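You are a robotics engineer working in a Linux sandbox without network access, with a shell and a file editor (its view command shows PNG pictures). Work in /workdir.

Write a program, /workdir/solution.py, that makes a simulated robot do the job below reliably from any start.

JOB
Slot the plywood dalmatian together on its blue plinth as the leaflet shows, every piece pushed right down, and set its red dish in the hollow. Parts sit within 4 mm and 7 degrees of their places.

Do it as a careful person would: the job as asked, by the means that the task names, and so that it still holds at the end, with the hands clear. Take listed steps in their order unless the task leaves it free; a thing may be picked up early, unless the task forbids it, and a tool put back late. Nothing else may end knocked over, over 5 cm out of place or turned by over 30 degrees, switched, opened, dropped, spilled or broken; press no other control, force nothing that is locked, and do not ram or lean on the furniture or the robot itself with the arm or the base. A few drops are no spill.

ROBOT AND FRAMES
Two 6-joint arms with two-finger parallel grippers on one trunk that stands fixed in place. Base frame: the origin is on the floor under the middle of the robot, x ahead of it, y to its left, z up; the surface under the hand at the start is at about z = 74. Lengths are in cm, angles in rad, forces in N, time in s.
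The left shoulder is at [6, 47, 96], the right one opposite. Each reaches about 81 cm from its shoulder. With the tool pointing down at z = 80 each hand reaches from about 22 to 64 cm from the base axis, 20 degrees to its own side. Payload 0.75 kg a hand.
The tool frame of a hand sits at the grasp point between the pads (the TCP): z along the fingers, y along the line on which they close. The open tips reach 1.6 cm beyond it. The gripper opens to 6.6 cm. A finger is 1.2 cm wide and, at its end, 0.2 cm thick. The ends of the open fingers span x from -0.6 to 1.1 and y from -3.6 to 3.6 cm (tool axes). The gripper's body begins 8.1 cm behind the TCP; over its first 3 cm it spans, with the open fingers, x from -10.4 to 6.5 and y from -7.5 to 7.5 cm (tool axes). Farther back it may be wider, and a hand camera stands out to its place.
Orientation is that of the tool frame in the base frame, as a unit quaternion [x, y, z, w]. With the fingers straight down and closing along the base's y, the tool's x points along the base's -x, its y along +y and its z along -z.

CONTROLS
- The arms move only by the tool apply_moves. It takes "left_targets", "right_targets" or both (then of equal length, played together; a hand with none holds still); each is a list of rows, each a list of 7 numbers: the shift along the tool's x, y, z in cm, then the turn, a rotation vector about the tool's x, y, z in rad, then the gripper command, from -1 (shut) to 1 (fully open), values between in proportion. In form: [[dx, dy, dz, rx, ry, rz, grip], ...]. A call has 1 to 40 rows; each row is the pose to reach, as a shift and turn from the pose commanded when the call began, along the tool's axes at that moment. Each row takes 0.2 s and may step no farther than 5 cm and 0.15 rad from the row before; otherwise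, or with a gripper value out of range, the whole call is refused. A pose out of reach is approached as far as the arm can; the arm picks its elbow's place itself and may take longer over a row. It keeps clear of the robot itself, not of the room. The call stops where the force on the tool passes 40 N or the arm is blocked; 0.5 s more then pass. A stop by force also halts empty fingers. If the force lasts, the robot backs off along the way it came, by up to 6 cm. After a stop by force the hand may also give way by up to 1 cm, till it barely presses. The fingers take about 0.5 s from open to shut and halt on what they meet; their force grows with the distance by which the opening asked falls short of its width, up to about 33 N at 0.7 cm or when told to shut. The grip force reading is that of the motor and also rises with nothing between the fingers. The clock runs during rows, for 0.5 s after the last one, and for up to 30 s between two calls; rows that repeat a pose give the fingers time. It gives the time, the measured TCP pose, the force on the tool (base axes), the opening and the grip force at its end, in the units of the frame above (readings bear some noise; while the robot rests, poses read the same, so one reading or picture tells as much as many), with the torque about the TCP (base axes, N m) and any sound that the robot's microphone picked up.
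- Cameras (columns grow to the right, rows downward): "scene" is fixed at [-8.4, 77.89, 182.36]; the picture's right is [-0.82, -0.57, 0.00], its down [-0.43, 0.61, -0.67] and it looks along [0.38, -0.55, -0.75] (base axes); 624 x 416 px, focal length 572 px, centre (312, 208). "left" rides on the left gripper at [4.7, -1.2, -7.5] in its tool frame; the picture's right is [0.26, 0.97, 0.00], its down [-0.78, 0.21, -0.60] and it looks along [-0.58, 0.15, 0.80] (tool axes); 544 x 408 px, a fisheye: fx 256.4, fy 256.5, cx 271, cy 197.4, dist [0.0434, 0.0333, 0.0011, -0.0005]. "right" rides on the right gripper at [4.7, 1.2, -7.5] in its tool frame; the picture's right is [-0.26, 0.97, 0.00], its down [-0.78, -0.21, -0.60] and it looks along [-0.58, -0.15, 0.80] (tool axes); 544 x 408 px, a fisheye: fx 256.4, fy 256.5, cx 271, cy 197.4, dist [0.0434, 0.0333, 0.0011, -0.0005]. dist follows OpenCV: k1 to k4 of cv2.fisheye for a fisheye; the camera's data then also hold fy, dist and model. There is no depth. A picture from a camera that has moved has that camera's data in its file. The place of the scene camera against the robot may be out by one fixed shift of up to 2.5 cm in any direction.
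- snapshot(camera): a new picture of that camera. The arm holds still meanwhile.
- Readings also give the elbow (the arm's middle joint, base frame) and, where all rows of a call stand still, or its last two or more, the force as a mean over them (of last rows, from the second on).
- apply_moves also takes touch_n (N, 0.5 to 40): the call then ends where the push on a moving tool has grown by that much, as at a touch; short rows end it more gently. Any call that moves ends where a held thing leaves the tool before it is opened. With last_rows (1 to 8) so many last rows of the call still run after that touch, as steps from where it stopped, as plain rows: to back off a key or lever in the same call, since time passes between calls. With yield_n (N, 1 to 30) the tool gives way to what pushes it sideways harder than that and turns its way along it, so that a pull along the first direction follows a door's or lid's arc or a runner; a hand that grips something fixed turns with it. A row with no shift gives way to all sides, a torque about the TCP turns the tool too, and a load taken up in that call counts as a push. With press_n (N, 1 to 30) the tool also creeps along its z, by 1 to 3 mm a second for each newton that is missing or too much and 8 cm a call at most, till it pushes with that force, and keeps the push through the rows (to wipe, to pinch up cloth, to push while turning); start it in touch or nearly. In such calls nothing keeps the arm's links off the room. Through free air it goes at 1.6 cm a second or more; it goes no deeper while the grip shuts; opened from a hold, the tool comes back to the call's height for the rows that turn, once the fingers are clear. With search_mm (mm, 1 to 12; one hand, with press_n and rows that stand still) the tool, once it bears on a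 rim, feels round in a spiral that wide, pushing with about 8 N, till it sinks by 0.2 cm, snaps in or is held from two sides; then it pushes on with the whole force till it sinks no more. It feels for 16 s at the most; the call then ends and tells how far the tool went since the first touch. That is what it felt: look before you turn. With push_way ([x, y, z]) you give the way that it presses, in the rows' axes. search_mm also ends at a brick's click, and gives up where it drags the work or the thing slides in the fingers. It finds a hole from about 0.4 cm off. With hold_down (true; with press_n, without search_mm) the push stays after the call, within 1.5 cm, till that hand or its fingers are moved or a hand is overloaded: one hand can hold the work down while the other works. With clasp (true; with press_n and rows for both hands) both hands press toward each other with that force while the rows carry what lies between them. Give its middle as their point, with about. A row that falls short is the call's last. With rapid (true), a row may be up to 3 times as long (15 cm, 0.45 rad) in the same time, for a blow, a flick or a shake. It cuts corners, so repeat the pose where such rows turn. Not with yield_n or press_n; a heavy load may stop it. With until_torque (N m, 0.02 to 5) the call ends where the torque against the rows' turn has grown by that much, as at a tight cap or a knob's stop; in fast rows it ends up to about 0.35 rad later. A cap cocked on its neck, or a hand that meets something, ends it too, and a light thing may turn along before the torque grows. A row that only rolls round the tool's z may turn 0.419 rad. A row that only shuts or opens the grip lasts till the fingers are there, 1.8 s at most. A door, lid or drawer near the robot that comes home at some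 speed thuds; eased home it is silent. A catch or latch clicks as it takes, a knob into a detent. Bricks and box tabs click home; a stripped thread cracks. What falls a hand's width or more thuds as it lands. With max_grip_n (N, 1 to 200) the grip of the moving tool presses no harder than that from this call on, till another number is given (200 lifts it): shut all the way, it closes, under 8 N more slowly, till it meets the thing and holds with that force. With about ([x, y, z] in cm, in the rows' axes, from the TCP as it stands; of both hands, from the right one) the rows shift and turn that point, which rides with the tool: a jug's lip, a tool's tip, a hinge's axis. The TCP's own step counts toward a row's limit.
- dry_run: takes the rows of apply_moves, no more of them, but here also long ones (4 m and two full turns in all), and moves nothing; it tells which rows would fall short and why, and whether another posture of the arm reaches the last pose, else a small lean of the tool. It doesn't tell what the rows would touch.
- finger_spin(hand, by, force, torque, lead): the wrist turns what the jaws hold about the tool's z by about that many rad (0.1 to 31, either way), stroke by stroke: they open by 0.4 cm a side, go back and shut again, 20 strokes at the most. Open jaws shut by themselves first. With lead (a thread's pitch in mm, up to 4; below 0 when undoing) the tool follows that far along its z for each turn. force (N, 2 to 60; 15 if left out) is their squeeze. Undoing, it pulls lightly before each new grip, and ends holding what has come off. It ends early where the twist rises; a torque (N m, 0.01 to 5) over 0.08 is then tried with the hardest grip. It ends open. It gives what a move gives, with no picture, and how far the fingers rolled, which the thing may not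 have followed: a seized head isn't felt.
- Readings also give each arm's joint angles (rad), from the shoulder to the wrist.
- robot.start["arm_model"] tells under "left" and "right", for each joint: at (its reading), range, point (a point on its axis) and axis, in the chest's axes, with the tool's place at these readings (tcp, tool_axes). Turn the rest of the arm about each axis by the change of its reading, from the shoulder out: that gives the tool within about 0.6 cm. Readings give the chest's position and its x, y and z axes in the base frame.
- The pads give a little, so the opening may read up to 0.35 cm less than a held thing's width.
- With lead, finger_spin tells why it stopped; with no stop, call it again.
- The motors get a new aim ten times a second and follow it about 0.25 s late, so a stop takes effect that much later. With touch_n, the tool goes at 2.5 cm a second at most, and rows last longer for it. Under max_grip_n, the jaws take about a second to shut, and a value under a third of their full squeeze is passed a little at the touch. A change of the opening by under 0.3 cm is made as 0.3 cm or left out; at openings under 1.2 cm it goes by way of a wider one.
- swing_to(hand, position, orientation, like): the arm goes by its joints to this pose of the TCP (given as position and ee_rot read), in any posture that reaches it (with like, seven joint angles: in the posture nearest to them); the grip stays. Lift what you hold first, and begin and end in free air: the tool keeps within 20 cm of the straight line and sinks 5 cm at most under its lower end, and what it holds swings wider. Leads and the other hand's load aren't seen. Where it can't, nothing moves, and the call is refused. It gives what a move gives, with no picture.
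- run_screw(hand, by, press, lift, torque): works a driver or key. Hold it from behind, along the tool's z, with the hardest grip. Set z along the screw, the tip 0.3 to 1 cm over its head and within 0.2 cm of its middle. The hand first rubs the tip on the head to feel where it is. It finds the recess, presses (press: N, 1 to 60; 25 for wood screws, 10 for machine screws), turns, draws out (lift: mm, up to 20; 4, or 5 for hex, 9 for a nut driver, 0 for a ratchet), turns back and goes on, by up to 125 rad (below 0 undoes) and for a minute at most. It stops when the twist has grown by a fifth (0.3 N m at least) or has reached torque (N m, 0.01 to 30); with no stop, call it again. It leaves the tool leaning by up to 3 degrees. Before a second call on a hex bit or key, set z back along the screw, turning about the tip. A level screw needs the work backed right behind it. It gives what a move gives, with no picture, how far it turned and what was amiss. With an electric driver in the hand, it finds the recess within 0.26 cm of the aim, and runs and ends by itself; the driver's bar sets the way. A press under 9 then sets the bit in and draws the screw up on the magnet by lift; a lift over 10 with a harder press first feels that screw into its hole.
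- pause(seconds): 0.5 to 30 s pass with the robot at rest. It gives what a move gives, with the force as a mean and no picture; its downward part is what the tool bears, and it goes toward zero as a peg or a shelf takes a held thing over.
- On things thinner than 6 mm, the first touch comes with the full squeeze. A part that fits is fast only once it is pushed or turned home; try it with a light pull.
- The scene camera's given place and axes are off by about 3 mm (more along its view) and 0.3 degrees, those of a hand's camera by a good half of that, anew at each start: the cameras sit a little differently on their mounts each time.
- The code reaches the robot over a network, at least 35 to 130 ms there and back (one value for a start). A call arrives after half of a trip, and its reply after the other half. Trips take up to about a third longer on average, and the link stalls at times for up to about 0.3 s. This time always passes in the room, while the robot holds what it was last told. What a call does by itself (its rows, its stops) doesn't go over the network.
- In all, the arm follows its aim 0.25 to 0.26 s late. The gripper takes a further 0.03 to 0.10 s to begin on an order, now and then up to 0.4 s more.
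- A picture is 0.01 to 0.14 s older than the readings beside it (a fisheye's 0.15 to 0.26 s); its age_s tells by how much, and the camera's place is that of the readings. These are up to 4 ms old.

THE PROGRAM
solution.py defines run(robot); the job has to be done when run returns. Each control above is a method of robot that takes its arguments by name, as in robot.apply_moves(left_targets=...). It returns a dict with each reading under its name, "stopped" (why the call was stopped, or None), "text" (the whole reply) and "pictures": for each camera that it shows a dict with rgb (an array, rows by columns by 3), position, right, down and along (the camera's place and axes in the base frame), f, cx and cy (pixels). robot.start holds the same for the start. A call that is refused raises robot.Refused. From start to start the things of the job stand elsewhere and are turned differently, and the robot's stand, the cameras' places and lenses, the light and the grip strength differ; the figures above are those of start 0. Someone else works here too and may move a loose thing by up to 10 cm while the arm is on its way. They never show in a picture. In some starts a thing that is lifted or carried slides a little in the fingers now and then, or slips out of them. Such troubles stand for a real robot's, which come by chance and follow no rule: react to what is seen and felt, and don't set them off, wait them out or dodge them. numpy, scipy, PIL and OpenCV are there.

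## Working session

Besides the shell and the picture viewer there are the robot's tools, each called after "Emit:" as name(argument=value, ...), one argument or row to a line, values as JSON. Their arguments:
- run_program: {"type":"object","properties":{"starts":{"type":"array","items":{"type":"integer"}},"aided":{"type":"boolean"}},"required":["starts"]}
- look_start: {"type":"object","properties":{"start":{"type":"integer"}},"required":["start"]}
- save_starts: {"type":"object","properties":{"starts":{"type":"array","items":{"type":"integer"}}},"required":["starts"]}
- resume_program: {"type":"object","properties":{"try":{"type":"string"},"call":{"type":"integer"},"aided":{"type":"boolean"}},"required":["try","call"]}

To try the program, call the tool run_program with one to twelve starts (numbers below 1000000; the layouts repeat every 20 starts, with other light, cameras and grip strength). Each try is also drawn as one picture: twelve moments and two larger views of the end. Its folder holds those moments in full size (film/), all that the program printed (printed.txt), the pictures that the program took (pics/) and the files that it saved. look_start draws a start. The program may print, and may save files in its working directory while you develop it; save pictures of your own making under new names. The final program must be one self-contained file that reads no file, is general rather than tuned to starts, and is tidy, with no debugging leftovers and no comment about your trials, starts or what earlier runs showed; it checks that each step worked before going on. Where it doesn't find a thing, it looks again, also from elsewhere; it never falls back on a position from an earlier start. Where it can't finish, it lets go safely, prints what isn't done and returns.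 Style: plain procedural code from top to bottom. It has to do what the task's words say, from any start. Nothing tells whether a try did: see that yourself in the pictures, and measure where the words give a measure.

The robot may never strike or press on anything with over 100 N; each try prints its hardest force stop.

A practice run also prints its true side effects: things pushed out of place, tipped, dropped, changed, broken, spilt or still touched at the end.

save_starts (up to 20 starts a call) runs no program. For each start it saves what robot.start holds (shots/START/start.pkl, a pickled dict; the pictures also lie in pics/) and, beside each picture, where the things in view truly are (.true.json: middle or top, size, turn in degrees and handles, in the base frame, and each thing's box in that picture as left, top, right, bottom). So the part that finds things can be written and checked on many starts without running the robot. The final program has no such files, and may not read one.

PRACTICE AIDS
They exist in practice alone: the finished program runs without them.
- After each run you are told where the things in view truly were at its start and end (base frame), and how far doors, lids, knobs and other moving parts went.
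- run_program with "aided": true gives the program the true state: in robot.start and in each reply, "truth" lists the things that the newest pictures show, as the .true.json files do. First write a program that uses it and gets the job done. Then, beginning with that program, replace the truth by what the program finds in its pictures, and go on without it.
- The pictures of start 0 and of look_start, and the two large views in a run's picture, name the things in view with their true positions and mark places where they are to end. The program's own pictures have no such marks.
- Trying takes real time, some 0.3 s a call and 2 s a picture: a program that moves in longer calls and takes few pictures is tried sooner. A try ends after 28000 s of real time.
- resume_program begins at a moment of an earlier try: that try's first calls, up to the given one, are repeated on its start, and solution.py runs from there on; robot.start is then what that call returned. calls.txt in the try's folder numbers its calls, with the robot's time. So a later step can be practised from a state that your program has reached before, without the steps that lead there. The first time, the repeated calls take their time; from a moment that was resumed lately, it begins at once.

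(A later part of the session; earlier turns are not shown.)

```bash
cd /workdir; cat dev/p5_world.py
```

```text
# ---------------------------------------------------------------- where things are

# One Kalman filter holds each arm's joint and tool offsets and each board's x, y and yaw.
BLOCK = {'left': np.arange(0, 12), 'right': np.arange(12, 24), 'plinth': np.arange(24, 27),
         'left rack': np.arange(27, 30), 'right rack': np.arange(30, 33)}
BOARDS = ('plinth', 'left rack', 'right rack')
ARM_SIGMA = np.r_[0.02, 0.025, 0.035, 0.05, 0.05, 0.04, spread(0.4, 0.6)]
BODY_SWAY = np.r_[0.15, 0.04, 0.02, np.radians([0.3, 0.1, 0.2])]
MODEL_NOISE = spread(0.07, 0.15)


def start_world():
    WORLD.update(x=np.zeros(33), P=np.diag(np.r_[ARM_SIGMA, ARM_SIGMA, np.ones(9)] ** 2), known=set(),
                 front=0.0, back=np.inf, hand=None)
    PLAN.clear()
    PIECES.update({name: {'on': rack, 'pose': racked(rack, name), 'done': False, 'amiss': False, 'allowed': 0.6,
                          'tries': 0} for rack in RACKS for name in RACKS[rack]})
    for hand in HANDS:
        q = joints_for(hand, leaning((40, -15 * SENSE[hand], 85), 180, 0))
        update_world(lambda x: (true_tool(hand, q, x) - chain(hand, q)[0])[:3, 3], BLOCK[hand], np.eye(3) * 0.7 ** 2)


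def true_tool(hand, q, x=None):
    offsets = (WORLD['x'] if x is None else x)[BLOCK[hand]]
    return chain(hand, q + offsets[:6])[0] @ nudge(offsets[6:])


def tool_now(hand):
    """The tool's true pose, including what the last picture showed beyond the model."""
    return true_tool(hand, ARMS[hand]['q']) @ ARMS[hand]['residue']


def joints_to(hand, T):
    """The joint readings at which the tool truly has this pose."""
    offsets = WORLD['x'][BLOCK[hand]]
    return joints_for(hand, T @ inv(nudge(offsets[6:]) @ ARMS[hand]['residue'])) - offsets[:6]


def flat_pose(board, place):
    """The pose of a board that lies on the table at this place (x, y, yaw), or at these places."""
    x, y, yaw = np.moveaxis(place, -1, 0)
    T = np.zeros(x.shape + (4, 4)) + pose((0, 0, TABLE_Z + SHAPES[kind_of(board)]['high'][2]))
    T[..., 0, 3], T[..., 1, 3] = x, y
    T[..., 0, 0], T[..., 1, 1], T[..., 1, 0], T[..., 0, 1] = np.cos(yaw), np.cos(yaw), np.sin(yaw), -np.sin(yaw)
    return T


def board_pose(board, x=None):
    return flat_pose(board, (WORLD['x'] if x is None else x)[BLOCK[board]])


def pose_of(name):
    if name in BOARDS:
        return board_pose(name)
    on = PIECES[name]['on']
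    return (tool_now(on) if on in HANDS else board_pose(on) if on in BOARDS else np.eye(4)) @ PIECES[name]['pose']


def pieces_on(holder):
    return [name for name, piece in PIECES.items() if piece['on'] == holder]


def things(boards=BOARDS, hands=()):
    """The names of these boards and of the pieces on them and in these hands."""
    return ([name for board in boards if board in WORLD['known'] for name in [board] + pieces_on(board)]
            + [name for hand in hands for name in pieces_on(hand)])


def bodies_of(names):
    return [(SHAPES[kind_of(name)], pose_of(name)) for name in names]


def slopes(function, x, columns):
    J = np.zeros((len(function(x)), len(x)))
    J[:, columns] = np.array([function(x + 1e-5 * np.eye(len(x))[k]) - function(x) for k in columns]).T / 1e-5
    return J


def update_world(error, columns, noise):
    """An iterated Kalman update toward error(x) = 0."""
    prior, P = WORLD['x'], WORLD['P']
    x = prior
    for _ in range(3):
        J = slopes(error, x, columns)
        S = J @ P @ J.T + noise
        news = -error(x) - J @ (prior - x)
        gain = P @ J.T @ np.linalg.inv(S)
        x, before = prior + gain @ news, x
        if np.abs(x - before).max() < 2e-3:
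            break
    WORLD.update(x=x, P=P - gain @ S @ gain.T)


def loosen(board, cm, degrees, at=None):
    """Adds doubt to a board's pose, and sets it if it is given."""
    k = BLOCK[board]
    WORLD['P'][k, k] += np.array([cm, cm, np.radians(degrees)]) ** 2
    if at is not None:
        WORLD['x'][k] = at


def take_view(robot, hand):
    arm = ARMS[hand]
    picture = robot.snapshot(camera=hand)['pictures'][hand]
    if 'mount' not in arm:
        arm['mount'] = inv(arm['read']) @ camera_pose(picture)
    return dict(make_view(picture, arm['mount'], arm['opening']), hand=hand, q=arm['q'])


def camera_now(hand):
    return tool_now(hand) @ ARMS[hand]['mount']


def share_found(result, members, least=25):
    return result['hits'][members].sum() / max(result['count'][members].sum(), least)


def register(view, board, slack=None, camera=None):
    """Fits a board with its pieces to a view and learns from it. Gives the fit, or None if they aren't there.

    slack: for some pieces, how far each may be off its pose on the board. One piece may be missing altogether.
    """
    hand, names = view['hand'], things(hands=[view['hand']])
    wanted = [names.index(name) for name in things([board])]
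    columns = np.r_[BLOCK[hand], BLOCK[board]]

    def tool_on_board(x):
        return inv(board_pose(board, x)) @ true_tool(hand, view['q'], x)

    expected = tool_on_board(WORLD['x'])
    J = slopes(lambda x: gap(expected, tool_on_board(x)), WORLD['x'], columns)
    sigma = 1.5 * np.sqrt(np.diag(J @ WORLD['P'] @ J.T)) + spread(0.2, 0.6)
    dog = [names.index(name) for name in pieces_on(board) if board == 'plinth' and STEPS[name][2]]
    loose = [(board_pose(board) @ pose((0, 0, 9)), dog, BODY_SWAY)] if dog else []
    loose += [(pose_of(name) @ joint_frame(name), [names.index(name)], play) for name, play in (slack or {}).items()]
    fits = []
    for search, wider in [(False, 1)] * int(camera is not None or sigma[:3].max() < 0.5) + [(True, 1), (True, 1.6)]:
        result = fit(view, camera_now(hand) if camera is None else camera, sigma * wider, bodies_of(names), wanted,
                     loose, search)
        fits.append((2 * result['hits'].sum() - result['count'].sum() - 15 * wider, result))
        if share_found(result, wanted) > 0.7:
            break
    result = max(fits, key=lambda item: item[0])[1]
    worst = max(wanted[1:], key=lambda k: result['count'][k] - 2 * result['hits'][k], default=None)
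    if max(share_found(result, wanted, 50), share_found(result, [k for k in wanted if k != worst], 100)) < 0.58:
        return None
    seen = inv(board_pose(board)) @ result['camera'] @ inv(ARMS[hand]['mount'])
    result.update(names=names, board=board_pose(board))
    update_world(lambda x: gap(seen, tool_on_board(x)), columns, result['doubt'][:6, :6] + np.diag(MODEL_NOISE ** 2))
    ARMS[hand]['residue'] = inv(tool_on_board(WORLD['x'])) @ seen
    return result


# ---------------------------------------------------------------- finding the boards

MAP_X, MAP_Y = np.arange(5, 90, 0.5), np.arange(-70, 70, 0.5)


def colour_masks(rgb):
    """Blue, wood, mat and red pixels, after taking out the colour cast that the mat shows."""
    log = np.log(cv2.GaussianBlur(rgb.astype(np.float32), (0, 0), 1.2) + 8)
    warm, cool = log[..., 0] - log[..., 1], log[..., 2] - log[..., 1]
    mat = (warm < -0.17) & (cool < 0.08)
    if mat.sum() > 3000:
        warm = warm - np.clip(np.median(warm[mat]) + 0.4, -0.1, 0.1)
        cool = cool - np.clip(np.median(cool[mat]) + 0.15, -0.1, 0.1)
    return {'plinth': (cool - warm > 0.4) & (cool > 0.13), 'rack': (warm > 0.1) & (warm < 0.6) & (cool < -0.22),
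            'mat': (warm < -0.2) & (cool < 0.05), 'dish': warm > 0.7}


def map_points(z):
    return np.stack(np.meshgrid(MAP_X, MAP_Y, z, indexing='ij'), -1)[:, :, 0]


def from_above(view, camera, image, z):
    """An image of the view laid on the level z; not a number where the view doesn't show it."""
    pixels = to_pixels(view['picture'], apply(inv(camera), map_points(z)))
    return np.where(read_at(view['free'].astype(np.float32), pixels) > 0.9,
                    read_at(image.astype(np.float32), pixels), np.nan)


def likely_places(view, board):
    """Poses (x, y, yaw) of the board at the patch of its colour and size, each way round."""
    kind = kind_of(board)
    masks = colour_masks(view['picture']['rgb'])
    other = masks['mat'] | masks['rack' if kind == 'plinth' else 'plinth']
    evidence = from_above(view, camera_now(view['hand']), masks[kind] * 1.2 - other * 0.8 - 0.2, TABLE_Z + 2)
    evidence = np.nan_to_num(evidence).astype(np.float32)
    if kind == 'rack':
        evidence[:, MAP_Y * SENSE[board.split()[0]] > 12] = 0
    half = SHAPES[kind]['high'][:2]
    offsets = np.stack(np.mgrid[-42:43, -42:43], -1) * 0.5
    best = (0.35 * 16 * half.prod(), None)
    for yaw in np.arange(0, 180, 3):
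        beyond = (np.abs(offsets @ turn('z', yaw)[:2, :2]) - half).max(-1)
        score = (cv2.filter2D(evidence, -1, (beyond < 0).astype(np.float32))
                 - cv2.filter2D(np.maximum(evidence, 0), -1, ((beyond > 0.8) & (beyond < 3)).astype(np.float32)))
        i, j = np.unravel_index(score.argmax(), score.shape)
        best = max(best, (score[i, j], (MAP_X[i], MAP_Y[j], yaw)), key=lambda item: item[0])
    if best[1] is None:
        return []
    x, y, yaw = best[1]
    return [np.array([x, y, np.radians(yaw + extra)]) for extra in np.arange(0, 360, 180 if kind == 'plinth' else 90)]


def detect(view, board):
    """Looks for a board anywhere in the view. Tells whether it was found beyond doubt."""
    camera, tries = camera_now(view['hand']), []
    for place in likely_places(view, board):
        T = flat_pose(board, place)
        pixels = to_pixels(view['picture'], apply(inv(camera) @ T, OUTER_POINTS[kind_of(board)]))
        if read_at(view['free'].astype(np.float32), pixels[None]).mean() < 0.8:
            return False
        bodies = [(SHAPES[kind_of(board)], T)]
        bodies += [(SHAPES[kind_of(name)], T @ PIECES[name]['pose']) for name in pieces_on(board)]
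        result = fit(dict(view, pivot=inv(camera) @ T), camera, spread(1.2, 3.5), bodies, range(len(bodies)))
        as_before = board in WORLD['known'] and np.cos(place[2] - WORLD['x'][BLOCK[board]][2]) > 0.75
        tries.append((2 * result['hits'].sum() - result['count'].sum() + 25 * as_before, place, result))
    tries.sort(key=lambda item: -item[0])
    if not tries:
        return False
    score, place, result = tries[0]
    if score < max(50, tries[1][0] + 20) or np.trace(result['doubt'][:3, :3]) > 0.7 ** 2:
        return False
    before = WORLD['x'].copy(), WORLD['P'].copy(), set(WORLD['known'])
    loosen(board, 5, 12, place)
    WORLD['known'].add(board)
    if register(view, board, camera=result['camera']) is None:
        WORLD['x'], WORLD['P'], WORLD['known'] = before
        return False
    return True


def spot_dish(view):
    """Looks for the dish, level or leaning, at each red patch of the view and keeps how it stands.

    Tells whether it was found.
    """
    camera, best = camera_now(view['hand']), (0.55, None)
    others = bodies_of([name for name in things() if name != 'dish'])
    red = colour_masks(view['picture']['rgb'])['dish'] & view['free']
    sizes, middles = cv2.connectedComponentsWithStats(red.astype(np.uint8))[2:]
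    rays = to_rays(view['picture'], middles[1:][sizes[1:, cv2.CC_STAT_AREA] > 200]) @ camera[:3, :3].T
    guesses = [(1.2, 0, 0), (3.8, 0, 0)] + [(z, way, 25) for z in (2.2, 4.5) for way in range(0, 360, 60)]
    for height, way, lean in guesses:
        for ray in rays[rays[:, 2] < -0.3]:
            T = pose(camera[:3, 3] + ray * (TABLE_Z + height - camera[2, 3]) / ray[2], turn('z', way) @ turn('y', lean))
            if best[0] > 0.75 or T[0, 3] > WORLD['back']:
                continue
            for cm, degrees in ((0.6, 5 + lean / 4), (0.3, 2 + lean / 6)):
                result = fit(view, camera, np.zeros(6), [(SHAPES['dish'], T)] + others, [0],
                             [(T, [0], spread(cm, (degrees, degrees, 0)))])
                T = result['bodies'][0][1]
            if share_found(result, [0], 40) > 0.4: DEBUG('   dish?', view, height, way, lean, share_found(result, [0], 40), result, T[:3, 3], T[:2, 2])
            best = max(best, (share_found(result, [0], 40) - lean / 500, T), key=lambda item: item[0])
    if best[1] is not None:
        PIECES['dish'].update(on='table', pose=best[1])
    return best[1] is not None


def find_table_ends(views):
    """The table's front edge and the leaflet's foot are where the mat between the racks begins and ends."""
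    middle = np.mean([board_pose(rack)[:2, 3] for rack in RACKS], 0)
    lane = np.abs(MAP_Y - middle[1]) < 12
    points = map_points(TABLE_Z)[:, lane]
    seen, mat = np.zeros((2, len(MAP_X)))
    for view in views:
        camera = true_tool(view['hand'], view['q']) @ ARMS[view['hand']]['mount']
        laid = from_above(view, camera, colour_masks(view['picture']['rgb'])['mat'], TABLE_Z)[:, lane]
        hidden = cast(camera[:3, 3], unit(points - camera[:3, 3]).reshape(-1, 3), bodies_of(things()))[2] >= 0
        laid[hidden.reshape(laid.shape)] = np.nan
        seen, mat = seen + np.isfinite(laid).sum(1), mat + np.nansum(laid, 1)
    score = np.r_[0, np.cumsum(2 * mat / (seen + 5) - 0.9 * seen / (seen + 5) - 0.1)]
    k = np.searchsorted(MAP_X, middle[0])
    WORLD['front'], WORLD['back'] = MAP_X[score[:k].argmin()], MAP_X[k + score[k:].argmax() - 1]
```

```bash
cd /workdir; cat dev/p6_plan.py
```

```text
# ---------------------------------------------------------------- reach and room

JOINT_RANGE = np.array([(-3, 3), (-1.7, 1.7), (0, 2.8), (-2.8, 2.8), (0.25, 2.1), (-2.9, 2.9)])
HAND_BOXES = [((2.8, -3.5, -11), (7.0, 3.5, -6.8)), ((-10.4, -7.5, -11.1), (6.5, 7.5, -8.1)),
              ((-5, -5, -25), (5, 5, -11))]
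FINGER_BOXES = [((-0.25, -0.55, 0.9), (1.05, 0.55, 1.7)), ((-0.7, -1, -0.3), (1.35, 1, 0.9)),
                ((-1.3, -1.55, -1.7), (1.7, 1.55, -0.3)), ((-1.8, -2.1, -3.2), (2.1, 2.1, -1.7)),
                ((-2.8, -3.6, -8.1), (2.8, 3.6, -3.2))]
FOREARM_RADIUS = 4.5
OUT_OF_REACH = 300
CORNERS = np.array([(x, y, z) for x in (0, 1) for y in (0, 1) for z in (0, 1)])


def raised(T, cm):
    return pose((0, 0, cm)) @ T


def spare_reach(hand, T):
    """How much farther the arm could stretch at this pose, or these poses; negative if a joint can't do it."""
    q = joints_to(hand, T)
    spare = spare_room(hand, T @ inv(nudge(WORLD['x'][BLOCK[hand]][6:])))
    return np.where(((q > JOINT_RANGE[:, 0]) & (q < JOINT_RANGE[:, 1])).all(-1), spare, np.minimum(spare, 0) - 5)


def outer_points(kind):
    shape = SHAPES[kind]
    if kind in ('plinth', 'rack'):
        u, v = np.meshgrid(*np.linspace(shape['low'], shape['high'], 16).T[:2])
        return np.c_[u.ravel(), v.ravel(), np.full(u.size, shape['high'][2])]
    line = along_outline(shape['outline'], 0.8)[0]
    return np.c_[line, np.full(len(line), 1.2 if kind == 'dish' else 0)]


OUTER_POINTS = {kind: outer_points(kind) for kind in SHAPES}


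def cloud_of(placed):
    """Points on these (name, pose) pairs."""
    return np.concatenate([apply(T, OUTER_POINTS[kind_of(name)]) for name, T in placed] + [[(0, 0, -999)]])


def cloud_now():
    return cloud_of([(name, pose_of(name)) for name in things()])


def finger_boxes(opening):
    return [(np.add(low, (0, -opening / 2, 0)), np.add(high, (0, opening / 2, 0))) for low, high in FINGER_BOXES]


def distance(T, boxes, cloud):
    """The least distance from these boxes, given in the frame T, to the points."""
    low, high = np.array(boxes, float).transpose(1, 0, 2)
    points = apply(inv(T), cloud)[:, None]
    beyond = np.maximum(low - points, points - high)
    return (np.linalg.norm(np.maximum(beyond, 0), axis=2) + np.minimum(beyond.max(2), 0)).min()


def off_leaflet(points):
    return 0.9 * (WORLD['back'] - points[..., 0]) + 0.43 * (points[..., 2] - TABLE_Z)


def room(T, boxes, cloud):
    """The least distance from these boxes, given in the frame T, to the points, the table and the leaflet."""
    corners = apply(T, np.concatenate([low + CORNERS * np.subtract(high, low) for low, high in boxes]))
    return min(distance(T, boxes, cloud), corners[:, 2].min() - TABLE_Z, off_leaflet(corners).min())


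def arm_room(hand, T, cloud, boxes=()):
    """The room round the forearm, the hand's body and these further boxes, were the tool at T."""
    elbow, wrist = chain(hand, joints_for(hand, T))[1][2:4]
    along = np.clip((cloud - elbow) @ (wrist - elbow) / FOREARM ** 2, 0, 1)
    forearm = np.linalg.norm(cloud - elbow - along[:, None] * (wrist - elbow), axis=1).min() - FOREARM_RADIUS
    return min(forearm, room(T, HAND_BOXES + list(boxes), cloud))


def room_now(hand, T, cloud):
    """The room round the arm and what it holds, were the tool at T."""
    least = arm_room(hand, T, cloud, finger_boxes(max(ARMS[hand]['opening'], ARMS[hand]['grip'])))
    for name in pieces_on(hand):
        shape = SHAPES[kind_of(name)]
        least = min(least, room(T @ PIECES[name]['pose'], [(shape['low'], shape['high'])], cloud))
    return least


def shadowed(cloud):
    """The points and others straight below them: what a hand that comes from above has to keep clear of."""
    return np.concatenate([cloud - (0, 0, depth) for depth in np.arange(0, 22, 2)])


def within_reach(hand, T):
    """The pose, drawn level toward the shoulder as far as the arm needs."""
    T = T.copy()
    for _ in range(60):
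        if spare_stretch(hand, T) > 0.7:
            break
        T[:2, 3] -= 0.5 * unit(wrist_of(hand, T)[:2])
    return T


def leaned_in(hand, T):
    """The pose, leaned about the fingertips toward the shoulder by the few degrees that the arm may need."""
    tip = pose(apply(T, FINGERTIP))
    for _ in range(6):
        if min(spare_reach(hand, T), spare_reach(hand, raised(T, 4))) > 0.8:
            break
        axis = np.cross(unit(wrist_of(hand, T) * (1, 1, 0)), (0, 0, 1))
        T = tip @ nudge(np.r_[0, 0, 0, np.radians(axis)]) @ inv(tip) @ T
    return T


def clear_above(hand, T, cm):
    """The lowest pose, at least this far above T, that the arm reaches with room round the hand."""
    cloud = cloud_now()
    for height in cm + np.arange(12):
        above = within_reach(hand, raised(T, height))
        if arm_room(hand, above, cloud, finger_boxes(ARMS[hand]['grip'])) > -0.3:
            break
    return above


def straight(hand, A, B, step=2.0):
    """Joint readings along the straight line from one true pose of the tool to another."""
    d = gap(A, B)
    n = int(max(np.linalg.norm(d[:3]) / step, np.linalg.norm(d[3:]) / 0.1)) + 1
    return [joints_to(hand, A @ nudge(d * k / n)) for k in range(1, n + 1)]


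def go(robot, hand, T, step=2.0, **options):
    return follow(robot, hand, straight(hand, tool_now(hand), T, step), **options)


def travel(robot, hand, goal):
    """Goes up, across and down to the goal, as low as keeps the hand and its load clear of things."""
    start, cloud = tool_now(hand), cloud_now()
    ends = [(T[:2, 3], room_now(hand, T, cloud)) for T in (start, goal)]
    best = (np.inf, None)
    for rise in (0, 2, 4, 7, 10, 14, 18):
        A, B = (within_reach(hand, raised(T, max(start[2, 3], goal[2, 3]) + rise - T[2, 3])) for T in (start, goal))
        a, b = joints_to(hand, A), joints_to(hand, B)
        n = int(max(np.abs(b - a)[:3].max() / 0.06, np.abs(b - a).max() / 0.11)) + 1
        path = straight(hand, start, A) + list(np.linspace(a, b, n + 1)[1:]) + straight(hand, B, goal)
        path, lack = list(np.minimum(path, JOINT_RANGE[:, 1])), 0
        for q in path + list(np.add(path[1:], path[:-1]) / 2):
            T = true_tool(hand, q)
            wanted = min([2.5] + [there - 0.3 + 0.6 * np.linalg.norm(T[:2, 3] - at) for at, there in ends])
            lack += max(wanted - room_now(hand, T, cloud), 0) ** 2
        best = min(best, (lack + rise / 50, path), key=lambda item: item[0])
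        if lack < 0.05:
            break
    if best[0] > 1: DEBUG('TIGHT', hand, best[0], [round(float(e[1]), 1) for e in ends], len(LOG))
    arrived = follow(robot, hand, best[1])
    if arrived and np.linalg.norm(gap(goal, tool_now(hand))[:3]) > 1.2:
        go(robot, hand, goal)
    return np.linalg.norm(gap(goal, tool_now(hand))[:3]) < 1.5


def glide(robot, hand, T, points, hop=0.0, **options):
    """A short slow move that brings these points of the tool where they are with the tool at T.

    A slight turn is left as it is. With a hop the tool comes from that far above, so that its joints go on
    without turning back when it is lowered next.
    """
    now, pivot = tool_now(hand), pose(np.mean(points, 0))
    d = gap(now @ pivot, T @ pivot)
    allowed = 0.015 / np.ptp(points, axis=0).max(initial=2)
    d[3:] *= np.clip(1 - allowed / max(np.linalg.norm(d[3:]), 1e-9), 0, 1)
    T = now @ pivot @ nudge(d) @ inv(pivot)
    path = straight(hand, now, raised(T, hop), 0.6 if hop else 0.25)
    return follow(robot, hand, path + (straight(hand, raised(T, hop), T, 0.25) if hop else []), **options)


def settle(robot, hand, T, points, tolerance, tries=4, **options):
    """Corrects until these points of the tool are within the tolerance of where they are with the tool at T."""
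    for attempt in range(tries):
        miss = apply(T, points) - apply(tool_now(hand), points)
        if np.abs(miss * (1, 1, 0.4)).max() < tolerance * (1 + attempt / tries):
            return
        glide(robot, hand, T, points, **options)


# ---------------------------------------------------------------- choosing grips

def grips_for(name):
    """Poses of the tool in the piece's own axes, each with its tilt."""
    if name == 'dish':
        tools = [(leaning((0, 0, 0.35), bearing, tilt), tilt) for bearing in range(0, 360, 20) for tilt in (10, 20, 30)]
    else:
        grips = GRIPS[kind_of(name)]
        grips = grips if name in LENGTHWISE else grips + [(-u, v, -way) for u, v, way in grips]
        tools = [(pose(rotation=UPRIGHT.T) @ leaning((u, 0, v), 90 - 90 * way, tilt), tilt)
                 for u, v, way in grips for tilt in range(5, 55, 5)]
    return [(T @ pose(-FINGERTIP), tilt) for T, tilt in tools]


def lift_clear(name, grip):
    """How far above its grip the hand has to be for the fingertips to clear the piece."""
    top = 1.2 if name == 'dish' else SHAPES[kind_of(name)]['high'][1]
    tip = apply(grip, FINGERTIP)[2 if name == 'dish' else 1]
    return top - tip + 1.0


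def ways_to_place(name):
    """The grips that suit both the rack and the dog so far, each with the piece's seat on the plinth."""
    hand, order = hand_for(name), list(STEPS)
    earlier = order[:order.index(name)]
    on_rack = cloud_of([(other, pose_of(other)) for other in things([hand + ' rack']) if other not in earlier + [name]])
    on_dog = cloud_of([(other, seated(other)) for other in earlier] + [('plinth', np.eye(4))])
    boxes = HAND_BOXES + FINGER_BOXES[3:]
    ways = []
    for grip, tilt in grips_for(name):
        T = pose_of(name) @ grip
        reach = min(spare_reach(hand, T), spare_reach(hand, raised(T, lift_clear(name, grip))))
        free = min(room(T, boxes, on_rack), distance(T, HAND_BOXES, cloud_of([(name, pose_of(name))])))
        if PIECES[name]['on'] == 'table':
            free = min(free, room(T, finger_boxes(FULL_OPENING), shadowed(cloud_now())) + 0.5, 5 - 20 * abs(T[2, 1]))
        for way in range(0, 360, 20) if name == 'dish' else (1,) if name in LENGTHWISE else (1, -1):
            seat = seated(name, way)
            if free > 0.5 and reach > -1.5 and distance(seat @ grip, boxes, on_dog) > 0.5:
                ways.append({'grip': grip, 'seat': seat, 'tilt': tilt, 'reach': max(reach, 1 + reach / 3)})
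    return ways


def strain(name, way, plinth, spare=spare_reach):
    """How hard a way of placing the piece is for the arm, with the plinth at this pose or these poses."""
    reach = way['reach']
    for height in (0, JOINTS[kind_of(name)][1][0] + 1.2):
        reach = np.minimum(reach, spare(hand_for(name), plinth @ raised(way['seat'] @ way['grip'], height)))
    return (12 * np.exp(-np.maximum(reach, 0) / 2) + (OUT_OF_REACH - 20 * np.minimum(reach, 0)) * (reach < 0.5)
            + abs(way['tilt'] - 25) / 10 + 0.4 * max(15 - way['tilt'], 0) + 0.1 * abs(way['grip'][0, 3]))


def best_way(name):
    """The grip and seat that the arm reaches with most ease and room, or None."""
    hand, plinth, best = hand_for(name), board_pose('plinth'), (OUT_OF_REACH, None)
    racks, dog = (cloud_of([(other, pose_of(other)) for other in things(boards) if other != name])
                  for boards in (RACKS, ['plinth']))
    for cost, way in sorted(((strain(name, way, plinth), way) for way in ways_to_place(name)), key=lambda item: item[0]):
        if cost > best[0]:
            break
        free = min(arm_room(hand, plinth @ way['seat'] @ way['grip'], racks),
                   arm_room(hand, pose_of(name) @ way['grip'], shadowed(dog)))
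        if free > 0.3:
            best = min(best, (cost + 4 * max(2.5 - free, 0), way), key=lambda item: item[0])
    return best[1]
```

```bash
cd /workdir; cat dev/p7_push.py
```

```text
# ---------------------------------------------------------------- sliding the plinth within reach of both arms

PLACE_LOW, PLACE_STEP, PLACE_COUNT = np.array([14, -20, 0]), np.array([1, 1, np.pi / 36]), (54, 52, 72)
SPACE_LOW, SPACE_COUNT = np.array([-15, -55, TABLE_Z]), (120, 125, 30)
HEADINGS = 24
OVERHANG = 4.5
PUSH_HEIGHT = 1.5
STAND_OFF = 1.0
NOWHERE = (150, 0, 0)
RACK_BLOCKS = np.concatenate([BLOCK[rack] for rack in RACKS])

# Where the shut fingertips may push on the plinth's sides: u, v and the outward bearing.
CONTACTS = ([(u, 6.5 * s, 90 * s) for u in (-13.3, -10, -7, -4.5, -2, 0, 2, 4.5, 7, 10, 13.3) for s in (1, -1)]
            + [(15 * s, v, 90 - 90 * s) for v in (-5.2, -2.6, 0, 2.6, 5.2) for s in (1, -1)])


def stance_for(out, along, roll=0):
    """The shut tool against a side that faces +x, its wrist leaning outward and along the side by these slopes."""
    T = leaning((0, 0, 0), bearing_of((out, along)), np.degrees(np.arctan(np.hypot(out, along))))
    T = T @ pose(rotation=turn('z', roll)) @ pose(-FINGERTIP)
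    hull = apply(T, np.r_[FINGER_HULLS[0], FINGER_HULLS[0] * (1, -1, 1)])
    points = np.linspace(hull[:, None], hull[None], 50).reshape(-1, 3)
    return pose((-points[points[:, 2] < 2.8 - PUSH_HEIGHT, 0].min(), 0, 0)) @ T


# In the awkward stances a finger's slanted flank bears on the plinth's top edge and presses the plinth down.
GOOD_STANCES = ([stance_for(*slopes) for slopes in [(0.45, 0), (0.45, 0.5), (0.45, -0.5), (0.25, 0), (0.75, 0),
                                                    (0.4, 0.25), (0.4, -0.25), (0.45, 0.75), (0.45, -0.75)]]
                + [stance_for(out, 0, roll) for out in (0.45, 0.3) for roll in (60, -60, 110, -110)])
STANCES = GOOD_STANCES + [stance_for(out, side * along) for out, along in [
    (-0.01, 0), (0.2, 0.35), (0.25, 0.8), (0, 0.5), (-0.2, 0), (-0.2, 0.4), (-0.4, 0), (-0.4, 0.4)]
    for side in (1, -1)[:1 + (along > 0)]]
PUSHERS = [(hand, stance) for stance in STANCES for hand in HANDS]


# The stages of the work: the last piece on the plinth in each, and the cost of a push then.
STAGES = {'dish': 8.0, 'tail': 15.0, 'ears': 60.0}


def stage_before(name):
    order = list(STEPS)
    return 'dish' if name == 'dish' else 'tail' if order.index(name) <= order.index('head') else 'ears'


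def contact_pose(contact, off=0.0):
    """The frame of a contact on the plinth's side, x outward."""
    u, v, bearing = contact
    return pose((u, v, PUSH_HEIGHT - 1.4), turn('z', bearing)) @ pose((off, 0, 0))


def slide_of(contact, length):
    """How the plinth moves (u, v, yaw) when it is pushed that far at this contact."""
    u, v, bearing = contact
    force = -turn('z', bearing)[:2, 0]
    angle = length * (0.089 if bearing % 180 else 0.07) * np.tanh((u * force[1] - v * force[0]) / 11)
    return np.r_[turn('z', np.degrees(angle / 2))[:2, :2] @ force * length * np.sinc(angle / 2 / np.pi), angle]


def shifted(places, slide):
    c, s = np.cos(places[..., 2]), np.sin(places[..., 2])
    return places + np.stack([c * slide[0] - s * slide[1], s * slide[0] + c * slide[1], 0 * c + slide[2]], -1)


def leeway(places):
    """How far the plinth at these places is from the racks, the leaflet, the robot and too much overhang."""
    x, y, yaw = places.T
    (a, b), (p, q) = SHAPES['plinth']['high'][:2], SHAPES['rack']['high'][:2]
    span = a * np.abs(np.cos(yaw)) + b * np.abs(np.sin(yaw))
    least = np.min([WORLD['back'] - x - span, x - WORLD['front'] - np.maximum(span - OVERHANG, 4), x - span - 15.5], 0)
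    for rack in RACKS:
        rx, ry, turned = WORLD['x'][BLOCK[rack]]
        c, s = np.abs(np.cos(yaw - turned)), np.abs(np.sin(yaw - turned))
        apart = [np.abs((x - rx) * np.cos(angle) + (y - ry) * np.sin(angle)) - width for angle, width in [
            (yaw, a + p * c + q * s), (yaw + np.pi / 2, b + p * s + q * c),
            (turned, p + a * c + b * s), (turned + np.pi / 2, q + a * s + b * c)]]
        least = np.minimum(least, np.max(apart, 0))
    return least


def pusher_map():
    """For each outward heading and place of the fingertips, a bit for each pusher that can stand there."""
    space = np.stack(np.indices(SPACE_COUNT), -1) + SPACE_LOW
    free = np.ones(SPACE_COUNT, bool)
    cells = np.round(cloud_of([(name, pose_of(name)) for name in things(RACKS)])[:-1] - SPACE_LOW).astype(int)
    free[tuple(np.clip(cells, 0, np.subtract(SPACE_COUNT, 1)).T)] = False
    clear = np.minimum(ndimage.distance_transform_edt(free), off_leaflet(space))
    nx, ny = SPACE_COUNT[0] - 40, SPACE_COUNT[1] - 40
    tips = space[20:-20, 20:-20, 0] + (0, 0, PUSH_HEIGHT)
    hull = np.concatenate([np.mgrid[[slice(a, b, 1j * (int((b - a) / 3) + 2)) for a, b in zip(*box)]].reshape(3, -1).T
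                           for box in HAND_BOXES[:2] + FINGER_BOXES])
    bits = np.zeros((HEADINGS, nx, ny), np.int64)
    for heading in range(HEADINGS):
        for k, stance in enumerate(STANCES):
            T = pose(rotation=turn('z', heading * 360 / HEADINGS)) @ stance
            cells = np.unique(np.round(apply(T, hull) + (20, 20, PUSH_HEIGHT)).astype(int), axis=0)
            roomy = np.min([clear[i:i + nx, j:j + ny, max(z, 0)] for i, j, z in cells], 0) > 1.2
            tools = np.tile(T, (roomy.sum(), 1, 1))
            tools[:, :3, 3] += tips[roomy]
            for hand in HANDS:
                bits[heading][roomy] |= (spare_reach(hand, tools) > 1.2) * (1 << 2 * k + HANDS.index(hand))
    return bits


def pushers_at(places, contact, off):
    bits = PLAN['bits']
    x, y, yaw = shifted(places, np.r_[contact_pose(contact, off)[:2, 3], np.radians(contact[2])]).T
    i, j = (np.clip(np.round(value - low - 20).astype(int), 0, n - 1)
            for value, low, n in zip((x, y), SPACE_LOW, bits.shape[1:]))
    return bits[np.round(yaw / (2 * np.pi) * HEADINGS).astype(int) % HEADINGS, i, j]


def clear_of_dog(stage):
    """For each contact, a bit for each pusher that comes down to it without touching the dog."""
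    built = list(STEPS)[1:list(STEPS).index(stage) + 1]
    dog = shadowed(cloud_of([(name, seated(name)) for name in built])[::2])
    return {contact: sum(3 << 2 * k for k, stance in enumerate(STANCES)
                         if distance(contact_pose(contact) @ stance, HAND_BOXES + FINGER_BOXES, dog) > 1.2)
            for contact in CONTACTS}


CLEAR_OF_DOG = {stage: clear_of_dog(stage) for stage in STAGES}


def strokes_from(places, stage, stride, least_leeway):
    """Every push from these places: the stroke, which places allow it, where it leads, its cost and its pushers."""
    at_first = leeway(places)
    for contact in CONTACTS:
        pushers = CLEAR_OF_DOG[stage][contact] & pushers_at(places, contact, STAND_OFF)
        k = np.nonzero(pushers)[0]
        pushers, before, cost = pushers[k], at_first[k], np.full(len(k), STAGES[stage])
        for length in np.arange(stride, 12.1, stride):
            after = shifted(places[k], slide_of(contact, length))
            pushers, spare = pushers & pushers_at(after, contact, 0), leeway(after)
            awkward = pushers % 4 ** len(GOOD_STANCES) == 0
            cost = cost + stride * (0.4 + 0.7 * awkward + 1.7 * np.maximum(0.8 + 0.1 * length - spare, 0) ** 2)
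            good = (pushers > 0) & (spare > np.minimum(before - 0.1, least_leeway))
            k, pushers, before, cost = k[good], pushers[good], spare[good], cost[good]
            yield (contact, length), k, after[good], cost, pushers


def blend(places):
    """The matrix that interpolates the plan's values to these places. The last value stands for blocked places."""
    at, numbers = (places - PLACE_LOW) / PLACE_STEP, PLAN['numbers']
    low = np.floor(at).astype(int)
    cells = np.array([numbers[np.ravel_multi_index((low + corner).T, PLACE_COUNT, mode=('clip', 'clip', 'wrap'))]
                      for corner in CORNERS]).T
    weights = np.array([np.abs(1 - corner - (at - low)).prod(1) for corner in CORNERS], np.float32).T * (cells >= 0)
    weights += 1e-5
    weights /= weights.sum(1, keepdims=True)
    return sparse.csr_matrix((weights.ravel(), cells.ravel() % (numbers.max() + 2), 8 * np.arange(len(places) + 1)),
                             (len(places), numbers.max() + 2))


def hardship(name, places):
    plinths, ways = flat_pose('plinth', places), PLAN['ways'][name]
    return 7 * np.min([strain(name, way, plinths, spare_room) for way in ways] + [np.full(len(places), 3e3)], 0)


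def plan_pushes(names):
    """For each of these steps and each place of the plinth, the least cost of all pushes and steps from there on."""
    places = np.indices(PLACE_COUNT).reshape(3, -1).T * PLACE_STEP + PLACE_LOW
    free = leeway(places) > 0
    places, numbers = np.r_[places[free], [NOWHERE]], np.where(free, np.cumsum(free) - 1, -1).astype(np.int32)
    PLAN.update(bits=pusher_map(), numbers=numbers, racks=WORLD['x'][RACK_BLOCKS], ways={}, before={}, after={},
                barred=[])
    value, stage = 3 * np.maximum(1 - leeway(places), 0) ** 2, None
    for name in reversed(names):
        if stage_before(name) != stage:
            stage = stage_before(name)
            edges = [(k, blend(after), cost) for _, k, after, cost, _ in strokes_from(places, stage, 1.5, 0) if len(k)]
        PLAN['ways'][name], PLAN['after'][name] = ways_to_place(name)[::17 if name == 'dish' else 1], value
        value = value + hardship(name, places)
        for _ in range(12):
            previous = value.copy()
            for k, leads, cost in edges:
                value[k] = np.minimum(value[k], cost + leads @ value)
            if (previous - value).max() < 2:
                break
        PLAN['before'][name] = value
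    for axis in (1, 2):
        PLAN['bits'] |= np.roll(PLAN['bits'], 1, axis) | np.roll(PLAN['bits'], -1, axis)


def stroke_path(place, stroke, stance):
    """The tool's poses for a push: above its start, at its start, along it, drawn back, and above its end."""
    contact, length = stroke
    steps = round(length + 10 * abs(slide_of(*stroke)[2]))
    plinths = [flat_pose('plinth', shifted(place, slide_of(contact, s))) for s in np.linspace(0, length, steps + 1)]
    first, last = (plinths[k] @ contact_pose(contact, STAND_OFF) @ stance for k in (0, -1))
    return [raised(first, 3.5), first] + [T @ contact_pose(contact) @ stance for T in plinths] + [last, raised(last, 3)]


def next_push(name, last_hand):
    """The hand, stroke and stance of the best push before this step, or None if the plinth is best left alone."""
    places, value = WORLD['x'][None, BLOCK['plinth']], PLAN['before'][name]
    stay = hardship(name, places) + blend(places) @ PLAN['after'][name]
    options = []
    for stroke, k, after, cost, pushers in strokes_from(places, stage_before(name), 0.75, -0.5):
        if len(k):
            cost = cost + blend(after) @ value
            options += [(cost[0] + 2 * (hand != last_hand) + 0.1 * number, hand, stroke, stance)
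                        for number, (hand, stance) in enumerate(PUSHERS) if pushers[0] >> number & 1 and cost < stay]
    racks = cloud_of([(other, pose_of(other)) for other in things(RACKS)])
    dog = cloud_of([(other, pose_of(other)) for other in pieces_on('plinth')])
    for cost, hand, stroke, stance in sorted(options, key=lambda option: option[0]):
        path = stroke_path(places[0], stroke, stance)
        if ((hand, stroke[0]) not in PLAN['barred'] and spare_reach(hand, np.array(path)).min() > 0.5
                and all(arm_room(hand, T, racks, FINGER_BOXES) > 0.4 for T in path)
                and all(arm_room(hand, T, dog) > 0.7 for T in path[:3])):
            here = blend(places).indices
            value[here] = np.maximum(value[here], cost + 5)
            return hand, stroke, stance
    return None
```

```bash
cd /workdir; sed -n 1,310p dev/p8_build.py
```

```text
# ---------------------------------------------------------------- looking

SLOT_PLAY = np.r_[0.1, 0.05, 0.05, np.radians([1.0, 0.5, 0.7])]
SEAT_PLAY = np.r_[0.04, 0.04, 0.04, np.radians([0.8, 1.5, 0.6])]
UNSEATED = np.r_[0.12, 0.4, 0.12, np.radians([1.5, 3, 2])]
TILTED = np.r_[0.12, 0.12, 0.2, np.radians([3, 3, 0.2])]
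TRUST = np.array([0.8, 0.5, 0.8, 0.8, 1, 0.6])
PINCH = pose((0.4, 0, 0.8))

# Places from which the left hand overlooks the table, with its swing and tilt; the right hand mirrors them.
VIEWPOINTS = [((38, 32, 104), 0, -10), ((30, 14, 103), -30, 10), ((36, 4, 100), -50, 15), ((40, 14, 102), 10, -5),
              ((30, 36, 108), 10, 10), ((28, 22, 110), -10, 10), ((44, 30, 108), -30, -5), ((30, 8, 108), -20, 0)]


def other_hand(hand):
    return 'right' if hand == 'left' else 'left'


def park(robot, hand):
    T = leaning((24, -38 * SENSE[hand], 104), 180, 0)
    if np.linalg.norm(gap(T, tool_now(hand))[:3]) > 5:
        travel(robot, hand, T)


def take_turn(robot, hand):
    """Gives this hand the table to itself."""
    park(robot, other_hand(hand))
    WORLD['hand'] = hand


def look_round(robot, hand, viewpoints):
    """Views from one place after another, with the hand and its load above everything on the table."""
    take_turn(robot, hand)
    side, top = -SENSE[hand], cloud_now()[:, 2].max()
    for (x, y, z), swing, tilt in viewpoints:
        T = leaning((x, side * y, z), 180 + side * swing, tilt)
        load = [cloud_of([(name, T @ PIECES[name]['pose'])])[:-1, 2].min() for name in pieces_on(hand)]
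        travel(robot, hand, within_reach(hand, raised(T, max(0, top + 3 - min(load + [z - 2])))))
        yield take_view(robot, hand)


def sight(view, board):
    return bool(board in WORLD['known'] and register(view, board)) or detect(view, board)


def find(robot, hand, board):
    """Searches for a board that isn't where it was expected. Tells whether it was found."""
    DEBUG('FIND', board, WORLD['x'][BLOCK[board]] * (1, 1, 57.3))
    loosen(board, 0.5, 2)
    for looker in (hand, other_hand(hand)) if board == 'plinth' else (hand,):
        for view in look_round(robot, looker, VIEWPOINTS[board == 'plinth':]):
            if sight(view, board):
                DEBUG('FOUND', view, WORLD['x'][BLOCK[board]] * (1, 1, 57.3))
                return True
    return False


def regain(robot, hand, board, rise):
    """Lifts the hand clear and looks for the board from there, then from elsewhere. Tells whether it was found."""
    travel(robot, hand, within_reach(hand, raised(tool_now(hand), rise)))
    return sight(take_view(robot, hand), board) or find(robot, hand, board)


def survey(robot):
    """Finds the plinth, the racks and the table's ends. Tells whether all were found."""
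    views = []
    for viewpoints in (VIEWPOINTS[:4], VIEWPOINTS[4:], VIEWPOINTS):
        for hand in HANDS:
            for view in look_round(robot, hand, viewpoints):
                views.append(view)
                for board in (hand + ' rack', 'plinth'):
                    sight(view, board)
        if len(WORLD['known']) == len(BOARDS):
            find_table_ends(views)
            DEBUG('survey', WORLD['x'][24:].reshape(3, 3) * (1, 1, 57.3), WORLD['front'], WORLD['back'])
            return True
    return False


def see_held(view, name):
    """Fits the held piece to the view and keeps its pose in the hand. Tells whether it was found.

    It is sought as it was last seen and as it was grasped, then farther off, which takes better evidence,
    and if it hardly shows at all, swung round between the pads.
    """
    hand, piece = view['hand'], PIECES[name]
    names = things(hands=[hand])
    k, bodies, tool, best = names.index(name), bodies_of(names), tool_now(hand), (0, None)
    for start, swing, slip, handicap in (('pose', 0, 1, 0), ('grasped', 0, 1, 0.02), ('pose', 0, 3, 0.08),
                                         ('pose', 0, 8, 0.16), ('grasped', -40, 5, 0.16), ('grasped', 40, 5, 0.16)):
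        if best[0] > (0.3 if swing else 0.9 - handicap):
            break
        bodies[k] = (bodies[k][0], tool @ PINCH @ pose(rotation=turn('y', swing)) @ inv(PINCH) @ piece[start])
        sigma = np.r_[0.1 * slip, 0.1, 0.1 * slip, np.radians([2 if name == 'dish' else 0.5, 1.5 * slip, 0.5])]
        result = fit(view, camera_now(hand), np.zeros(6), bodies, [k], [(tool @ PINCH, [k], sigma)], search=slip > 1)
        result['handicap'] = handicap + swing  # DEBUG
        best = max(best, (share_found(result, [k], 12) - handicap, result), key=lambda item: item[0])
    DEBUG('  held', view, best[1] or result, (best[1] or result)['handicap'], best[0], best[0] > 0.5 and gap(piece['grasped'], inv(tool) @ best[1]['bodies'][k][1]))
    if best[0] > 0.5:
        piece['pose'] = inv(tool) @ best[1]['bodies'][k][1]
    return best[0] > 0.5


def off_seat(name, T):
    """Shift and turn of a piece at T from its seat, in its own axes at its joints."""
    return gap(PIECES[name]['seat'] @ joint_frame(name), T @ joint_frame(name))


def keep_pose(name, T, trust):
    """Notes how a piece stands on the plinth, trusting each part of its offset so far. It can't be below its seat."""
    off = off_seat(name, T) * trust
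    up = 2 if name == 'dish' else 1
    off[up] = max(off[up], 0)
    PIECES[name]['pose'] = PIECES[name]['seat'] @ joint_frame(name) @ nudge(off) @ inv(joint_frame(name))


def is_set(name):
    return PIECES[name]['on'] == 'plinth'


def off_goal(name, board, goal):
    """How far each of the piece's joints is from the goal, in the board's axes."""
    return apply(inv(board_pose(board)) @ pose_of(name), joint_points(name)) - apply(goal, joint_points(name))


def misfit(name):
    """How far a piece stands above or beside its seat, as a share of what the job allows."""
    off = off_goal(name, 'plinth', PIECES[name]['seat'])
    off[:, 2] = np.maximum(off[:, 2], 0)
    turned = off_seat(name, PIECES[name]['pose'])[3:5 if name == 'dish' else 6]
    return max(np.linalg.norm(off, axis=1).max() / 0.4, np.linalg.norm(turned) / np.radians(7))


def play_of(name):
    return TILTED if name == 'dish' else UNSEATED if is_set(name) else SLOT_PLAY


def see_board(view, board, watched=(), doubtful=None):
    """Fits a board and the pieces on it and keeps how they stand. Gives the fit or None.

    A piece that doesn't show where it should is searched for by itself, sooner if it is watched.
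    The fit also gives, for each piece, its pose on the board and the share of its edges that was found.
    """
    slack = {name: SEAT_PLAY for name in pieces_on(board) if is_set(name)}
    slack.update({doubtful: play_of(doubtful)} if doubtful else {})
    result = register(view, board, slack)
    if result is None:
        return None
    bodies, result['found'], result['poses'] = result['bodies'], {}, {}
    for name in slack:
        k, trust = result['names'].index(name), 1 if name == doubtful else TRUST
        found, clear = share_found(result, [k], 12), result['count'][k] > 40
        for wider in (1, 3):
            if found < (0.7 if name in watched else 0.45 * clear):
                trial = fit(view, result['camera'], np.zeros(6), bodies, [k],
                            [(bodies[k][1] @ joint_frame(name), [k], play_of(name) * wider)])
                DEBUG('   refit', name, found, wider, share_found(trial, [k], 12), gap(bodies[k][1] @ joint_frame(name), trial['bodies'][k][1] @ joint_frame(name)))
                if share_found(trial, [k], 25) > max(found + 0.05 * (1 + wider), 0.55 + 0.03 * wider):
                    bodies, found, trust = trial['bodies'], share_found(trial, [k], 25), 1
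        result['found'][name], result['poses'][name] = found, inv(result['board']) @ bodies[k][1]
        piece = PIECES[name]
        if found > 0.5 and is_set(name):
            keep_pose(name, result['poses'][name], trust)
            piece['amiss'] = misfit(name) > piece['allowed'] + 0.15
            if piece['amiss'] and piece['done']: DEBUG('  AMISS', name, view, found, off_seat(name, piece['pose']))
        elif found > 0.5:
            piece['pose'] = result['poses'][name]
        elif clear and found < 0.35:
            piece['amiss'] = True
            DEBUG('  AMISS', name, view, found, result['count'][k])
    return result


def inspect(robot, name):
    """Looks at a piece from above its grip and, if it shows badly, from either side. Tells whether it is there."""
    hand, board, grip = hand_for(name), PIECES[name]['on'], PIECES[name]['grip']
    for rise, aside, least in ((0, 0, 0.62), (2, 4, 0.55), (2, -4, 0.55), (0, 0, 0.4)):
        take_turn(robot, hand)
        ARMS[hand]['grip'] = FULL_OPENING if name == 'dish' else 2.4
        T = clear_above(hand, pose_of(name) @ grip @ pose((0, aside, 0)), lift_clear(name, grip) + rise)
        if np.linalg.norm(gap(T, tool_now(hand))[:3]) > 2:
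            travel(robot, hand, T)
        view = take_view(robot, hand)
        if board == 'table':
            if spot_dish(view):
                return True
            continue
        result = see_board(view, board, [name], name)
        DEBUG('placed' if board == 'plinth' else 'rack', view, result, result and result['found'][name], result and board == 'plinth' and off_seat(name, result['poses'][name]))
        if result and result['found'][name] > least:
            return True
        if result is None:
            find(robot, hand, board)
    return False


# ---------------------------------------------------------------- pushing the plinth

def plinth_place():
    return WORLD['x'][BLOCK['plinth']].copy()


def push(robot, hand, stroke, stance):
    """Makes one push with the shut fingertips and sees where the plinth went. Tells whether it was seen."""
    take_turn(robot, hand)
    planned, ARMS[hand]['grip'] = plinth_place(), 0
    travel(robot, hand, stroke_path(planned, stroke, stance)[0])
    if not see_board(take_view(robot, hand), 'plinth'):
        if not find(robot, hand, 'plinth'):
            return False
        if np.abs((plinth_place() - planned) * (1, 1, 15)).max() > 1.5:
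            return True
        take_turn(robot, hand)
        travel(robot, hand, stroke_path(plinth_place(), stroke, stance)[0])
    before = plinth_place()
    above, start, *along, back, clear = stroke_path(before, stroke, stance)
    if go(robot, hand, start, 1.0):
        settle(robot, hand, start, [FINGERTIP], 0.3, 3)
    if np.linalg.norm(apply(start, FINGERTIP) - apply(tool_now(hand), FINGERTIP)) < 0.9:
        shove(robot, hand, [joints_to(hand, T) for T in along])
        done = np.argmin([np.linalg.norm(gap(T, tool_now(hand))[:3]) for T in along]) / (len(along) - 1) * stroke[1]
        loosen('plinth', 0.2 + 0.06 * done, 1 + 0.6 * done, shifted(before, slide_of(stroke[0], done)))
    off = pose(back[:3, 3] - along[-1][:3, 3]) @ tool_now(hand)
    follow(robot, hand, [joints_to(hand, T) for T in (tool_now(hand), off, raised(off, 3))], free=False)
    seen = regain(robot, hand, 'plinth', 9)
    moved = np.linalg.norm((plinth_place() - before)[:2]) > 0.3 * stroke[1]
    PLAN['barred'] = [] if moved else PLAN['barred'] + [(hand, stroke[0])]
    DEBUG('PUSH', len(LOG) - 1, hand, stroke, [k for k, s in enumerate(STANCES) if s is stance], before * (1, 1, 57.3), slide_of(*stroke) * (1, 1, 57.3), np.r_[turn('z', -57.3 * before[2])[:2, :2] @ (plinth_place() - before)[:2], 57.3 * (plinth_place() - before)[2]], leeway(plinth_place()[None]))
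    return seen


def arrange(robot, name):
    """Pushes the plinth to where this piece and the later ones can be set. Gives the way to set it, or None."""
    names, fresh = list(STEPS)[list(STEPS).index(name):], False
    for _ in range(40):
        if name not in PLAN.get('before', ()) or np.abs(PLAN['racks'] - WORLD['x'][RACK_BLOCKS]).max() > 1.5:
            plan_pushes(names)
            fresh = True
        chosen = next_push(name, WORLD['hand'])
        if not fresh and (chosen or best_way(name) is None):
            PLAN.clear()
        elif chosen is None:
            break
        elif not push(robot, *chosen):
            return None
    return best_way(name)


# ---------------------------------------------------------------- taking and setting a piece

CATCH_FORCE = 5.5

# Offsets from the seen place of a slot, to be tried in turn when a piece catches on a rim.
AIMS = 0.11 * np.array([(0, 0), (0, 0), (0, 0), (1, 1), (-1, -1), (1, -1), (-1, 1), (0, 0), (2, 0), (-2, 0), (0, 2), (0, -2)])


def holding(name):
    arm = ARMS[hand_for(name)]
    return arm['grip'] == 0 and arm['opening'] > (3 if name == 'dish' else 0.15)


def clearing(name):
    """An opening that lets go of the piece without touching its neighbours."""
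    return 5.8 if name == 'dish' else 1.3 if 'rib' in name else 2.0


def grasp(robot, name):
    """Comes down on the piece and shuts the fingers. Tells whether they hold it."""
    hand, piece, tip = hand_for(name), PIECES[name], pose(FINGERTIP)
    at, grip = pose_of(name), piece['grip'] @ pose((0, -ARMS[hand]['midplane'], 0))
    T = leaned_in(hand, at @ grip)
    above = within_reach(hand, raised(T, lift_clear(name, grip)))
    if np.linalg.norm(gap(above, tool_now(hand))[:3]) > 2.5:
        travel(robot, hand, above)
    settle(robot, hand, above, [FINGERTIP], 0.45, 2)
    if go(robot, hand, T, 1.0):
        settle(robot, hand, T, [FINGERTIP], 0.15)
    DEBUG('at grip', gap(at @ grip, tool_now(hand)))
    if np.abs(gap(T @ tip, tool_now(hand) @ tip)[:3]).max() < 0.6:
        set_grip(robot, hand, 0, max_grip_n=20 if name == 'dish' else 200)
        if piece['on'] in BOARDS:
            loosen(piece['on'], 0.2, 0.6)
        if holding(name):
            # The pads draw the piece to their middle and turn it parallel to them.
            off = gap(at @ grip @ tip, tool_now(hand) @ tip) * (1, 0, 1, 0, 1, 0)
            held = inv(grip @ tip @ nudge(off) @ inv(tip))
            piece.update(on=hand, pose=held, grasped=held, done=False)
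            return True
    DEBUG('NO GRASP', ARMS[hand]['opening'])
    set_grip(robot, hand, clearing(name))
    go(robot, hand, above, 1.0, free=False)
    return False


def pick(robot, name):
    """Lifts the piece out of its slot and sees how it sits in the fingers. Tells whether it has slid far in them."""
    hand, piece = hand_for(name), PIECES[name]
    if not grasp(robot, name):
        return False
    for _ in range(2):
        go(robot, hand, raised(tool_now(hand), 2.5), 0.6, free=False)
        DEBUG('opening', ARMS[hand]['opening'])
        if not (holding(name) and see_held(take_view(robot, hand), name)):
            return False
        if np.linalg.norm(apply(piece['grasped'] @ inv(piece['pose']), FINGERTIP) - FINGERTIP) < 0.7:
            if name != 'dish':
                ARMS[hand]['midplane'] = apply(piece['pose'] @ piece['grip'], FINGERTIP)[1]
            return False
```

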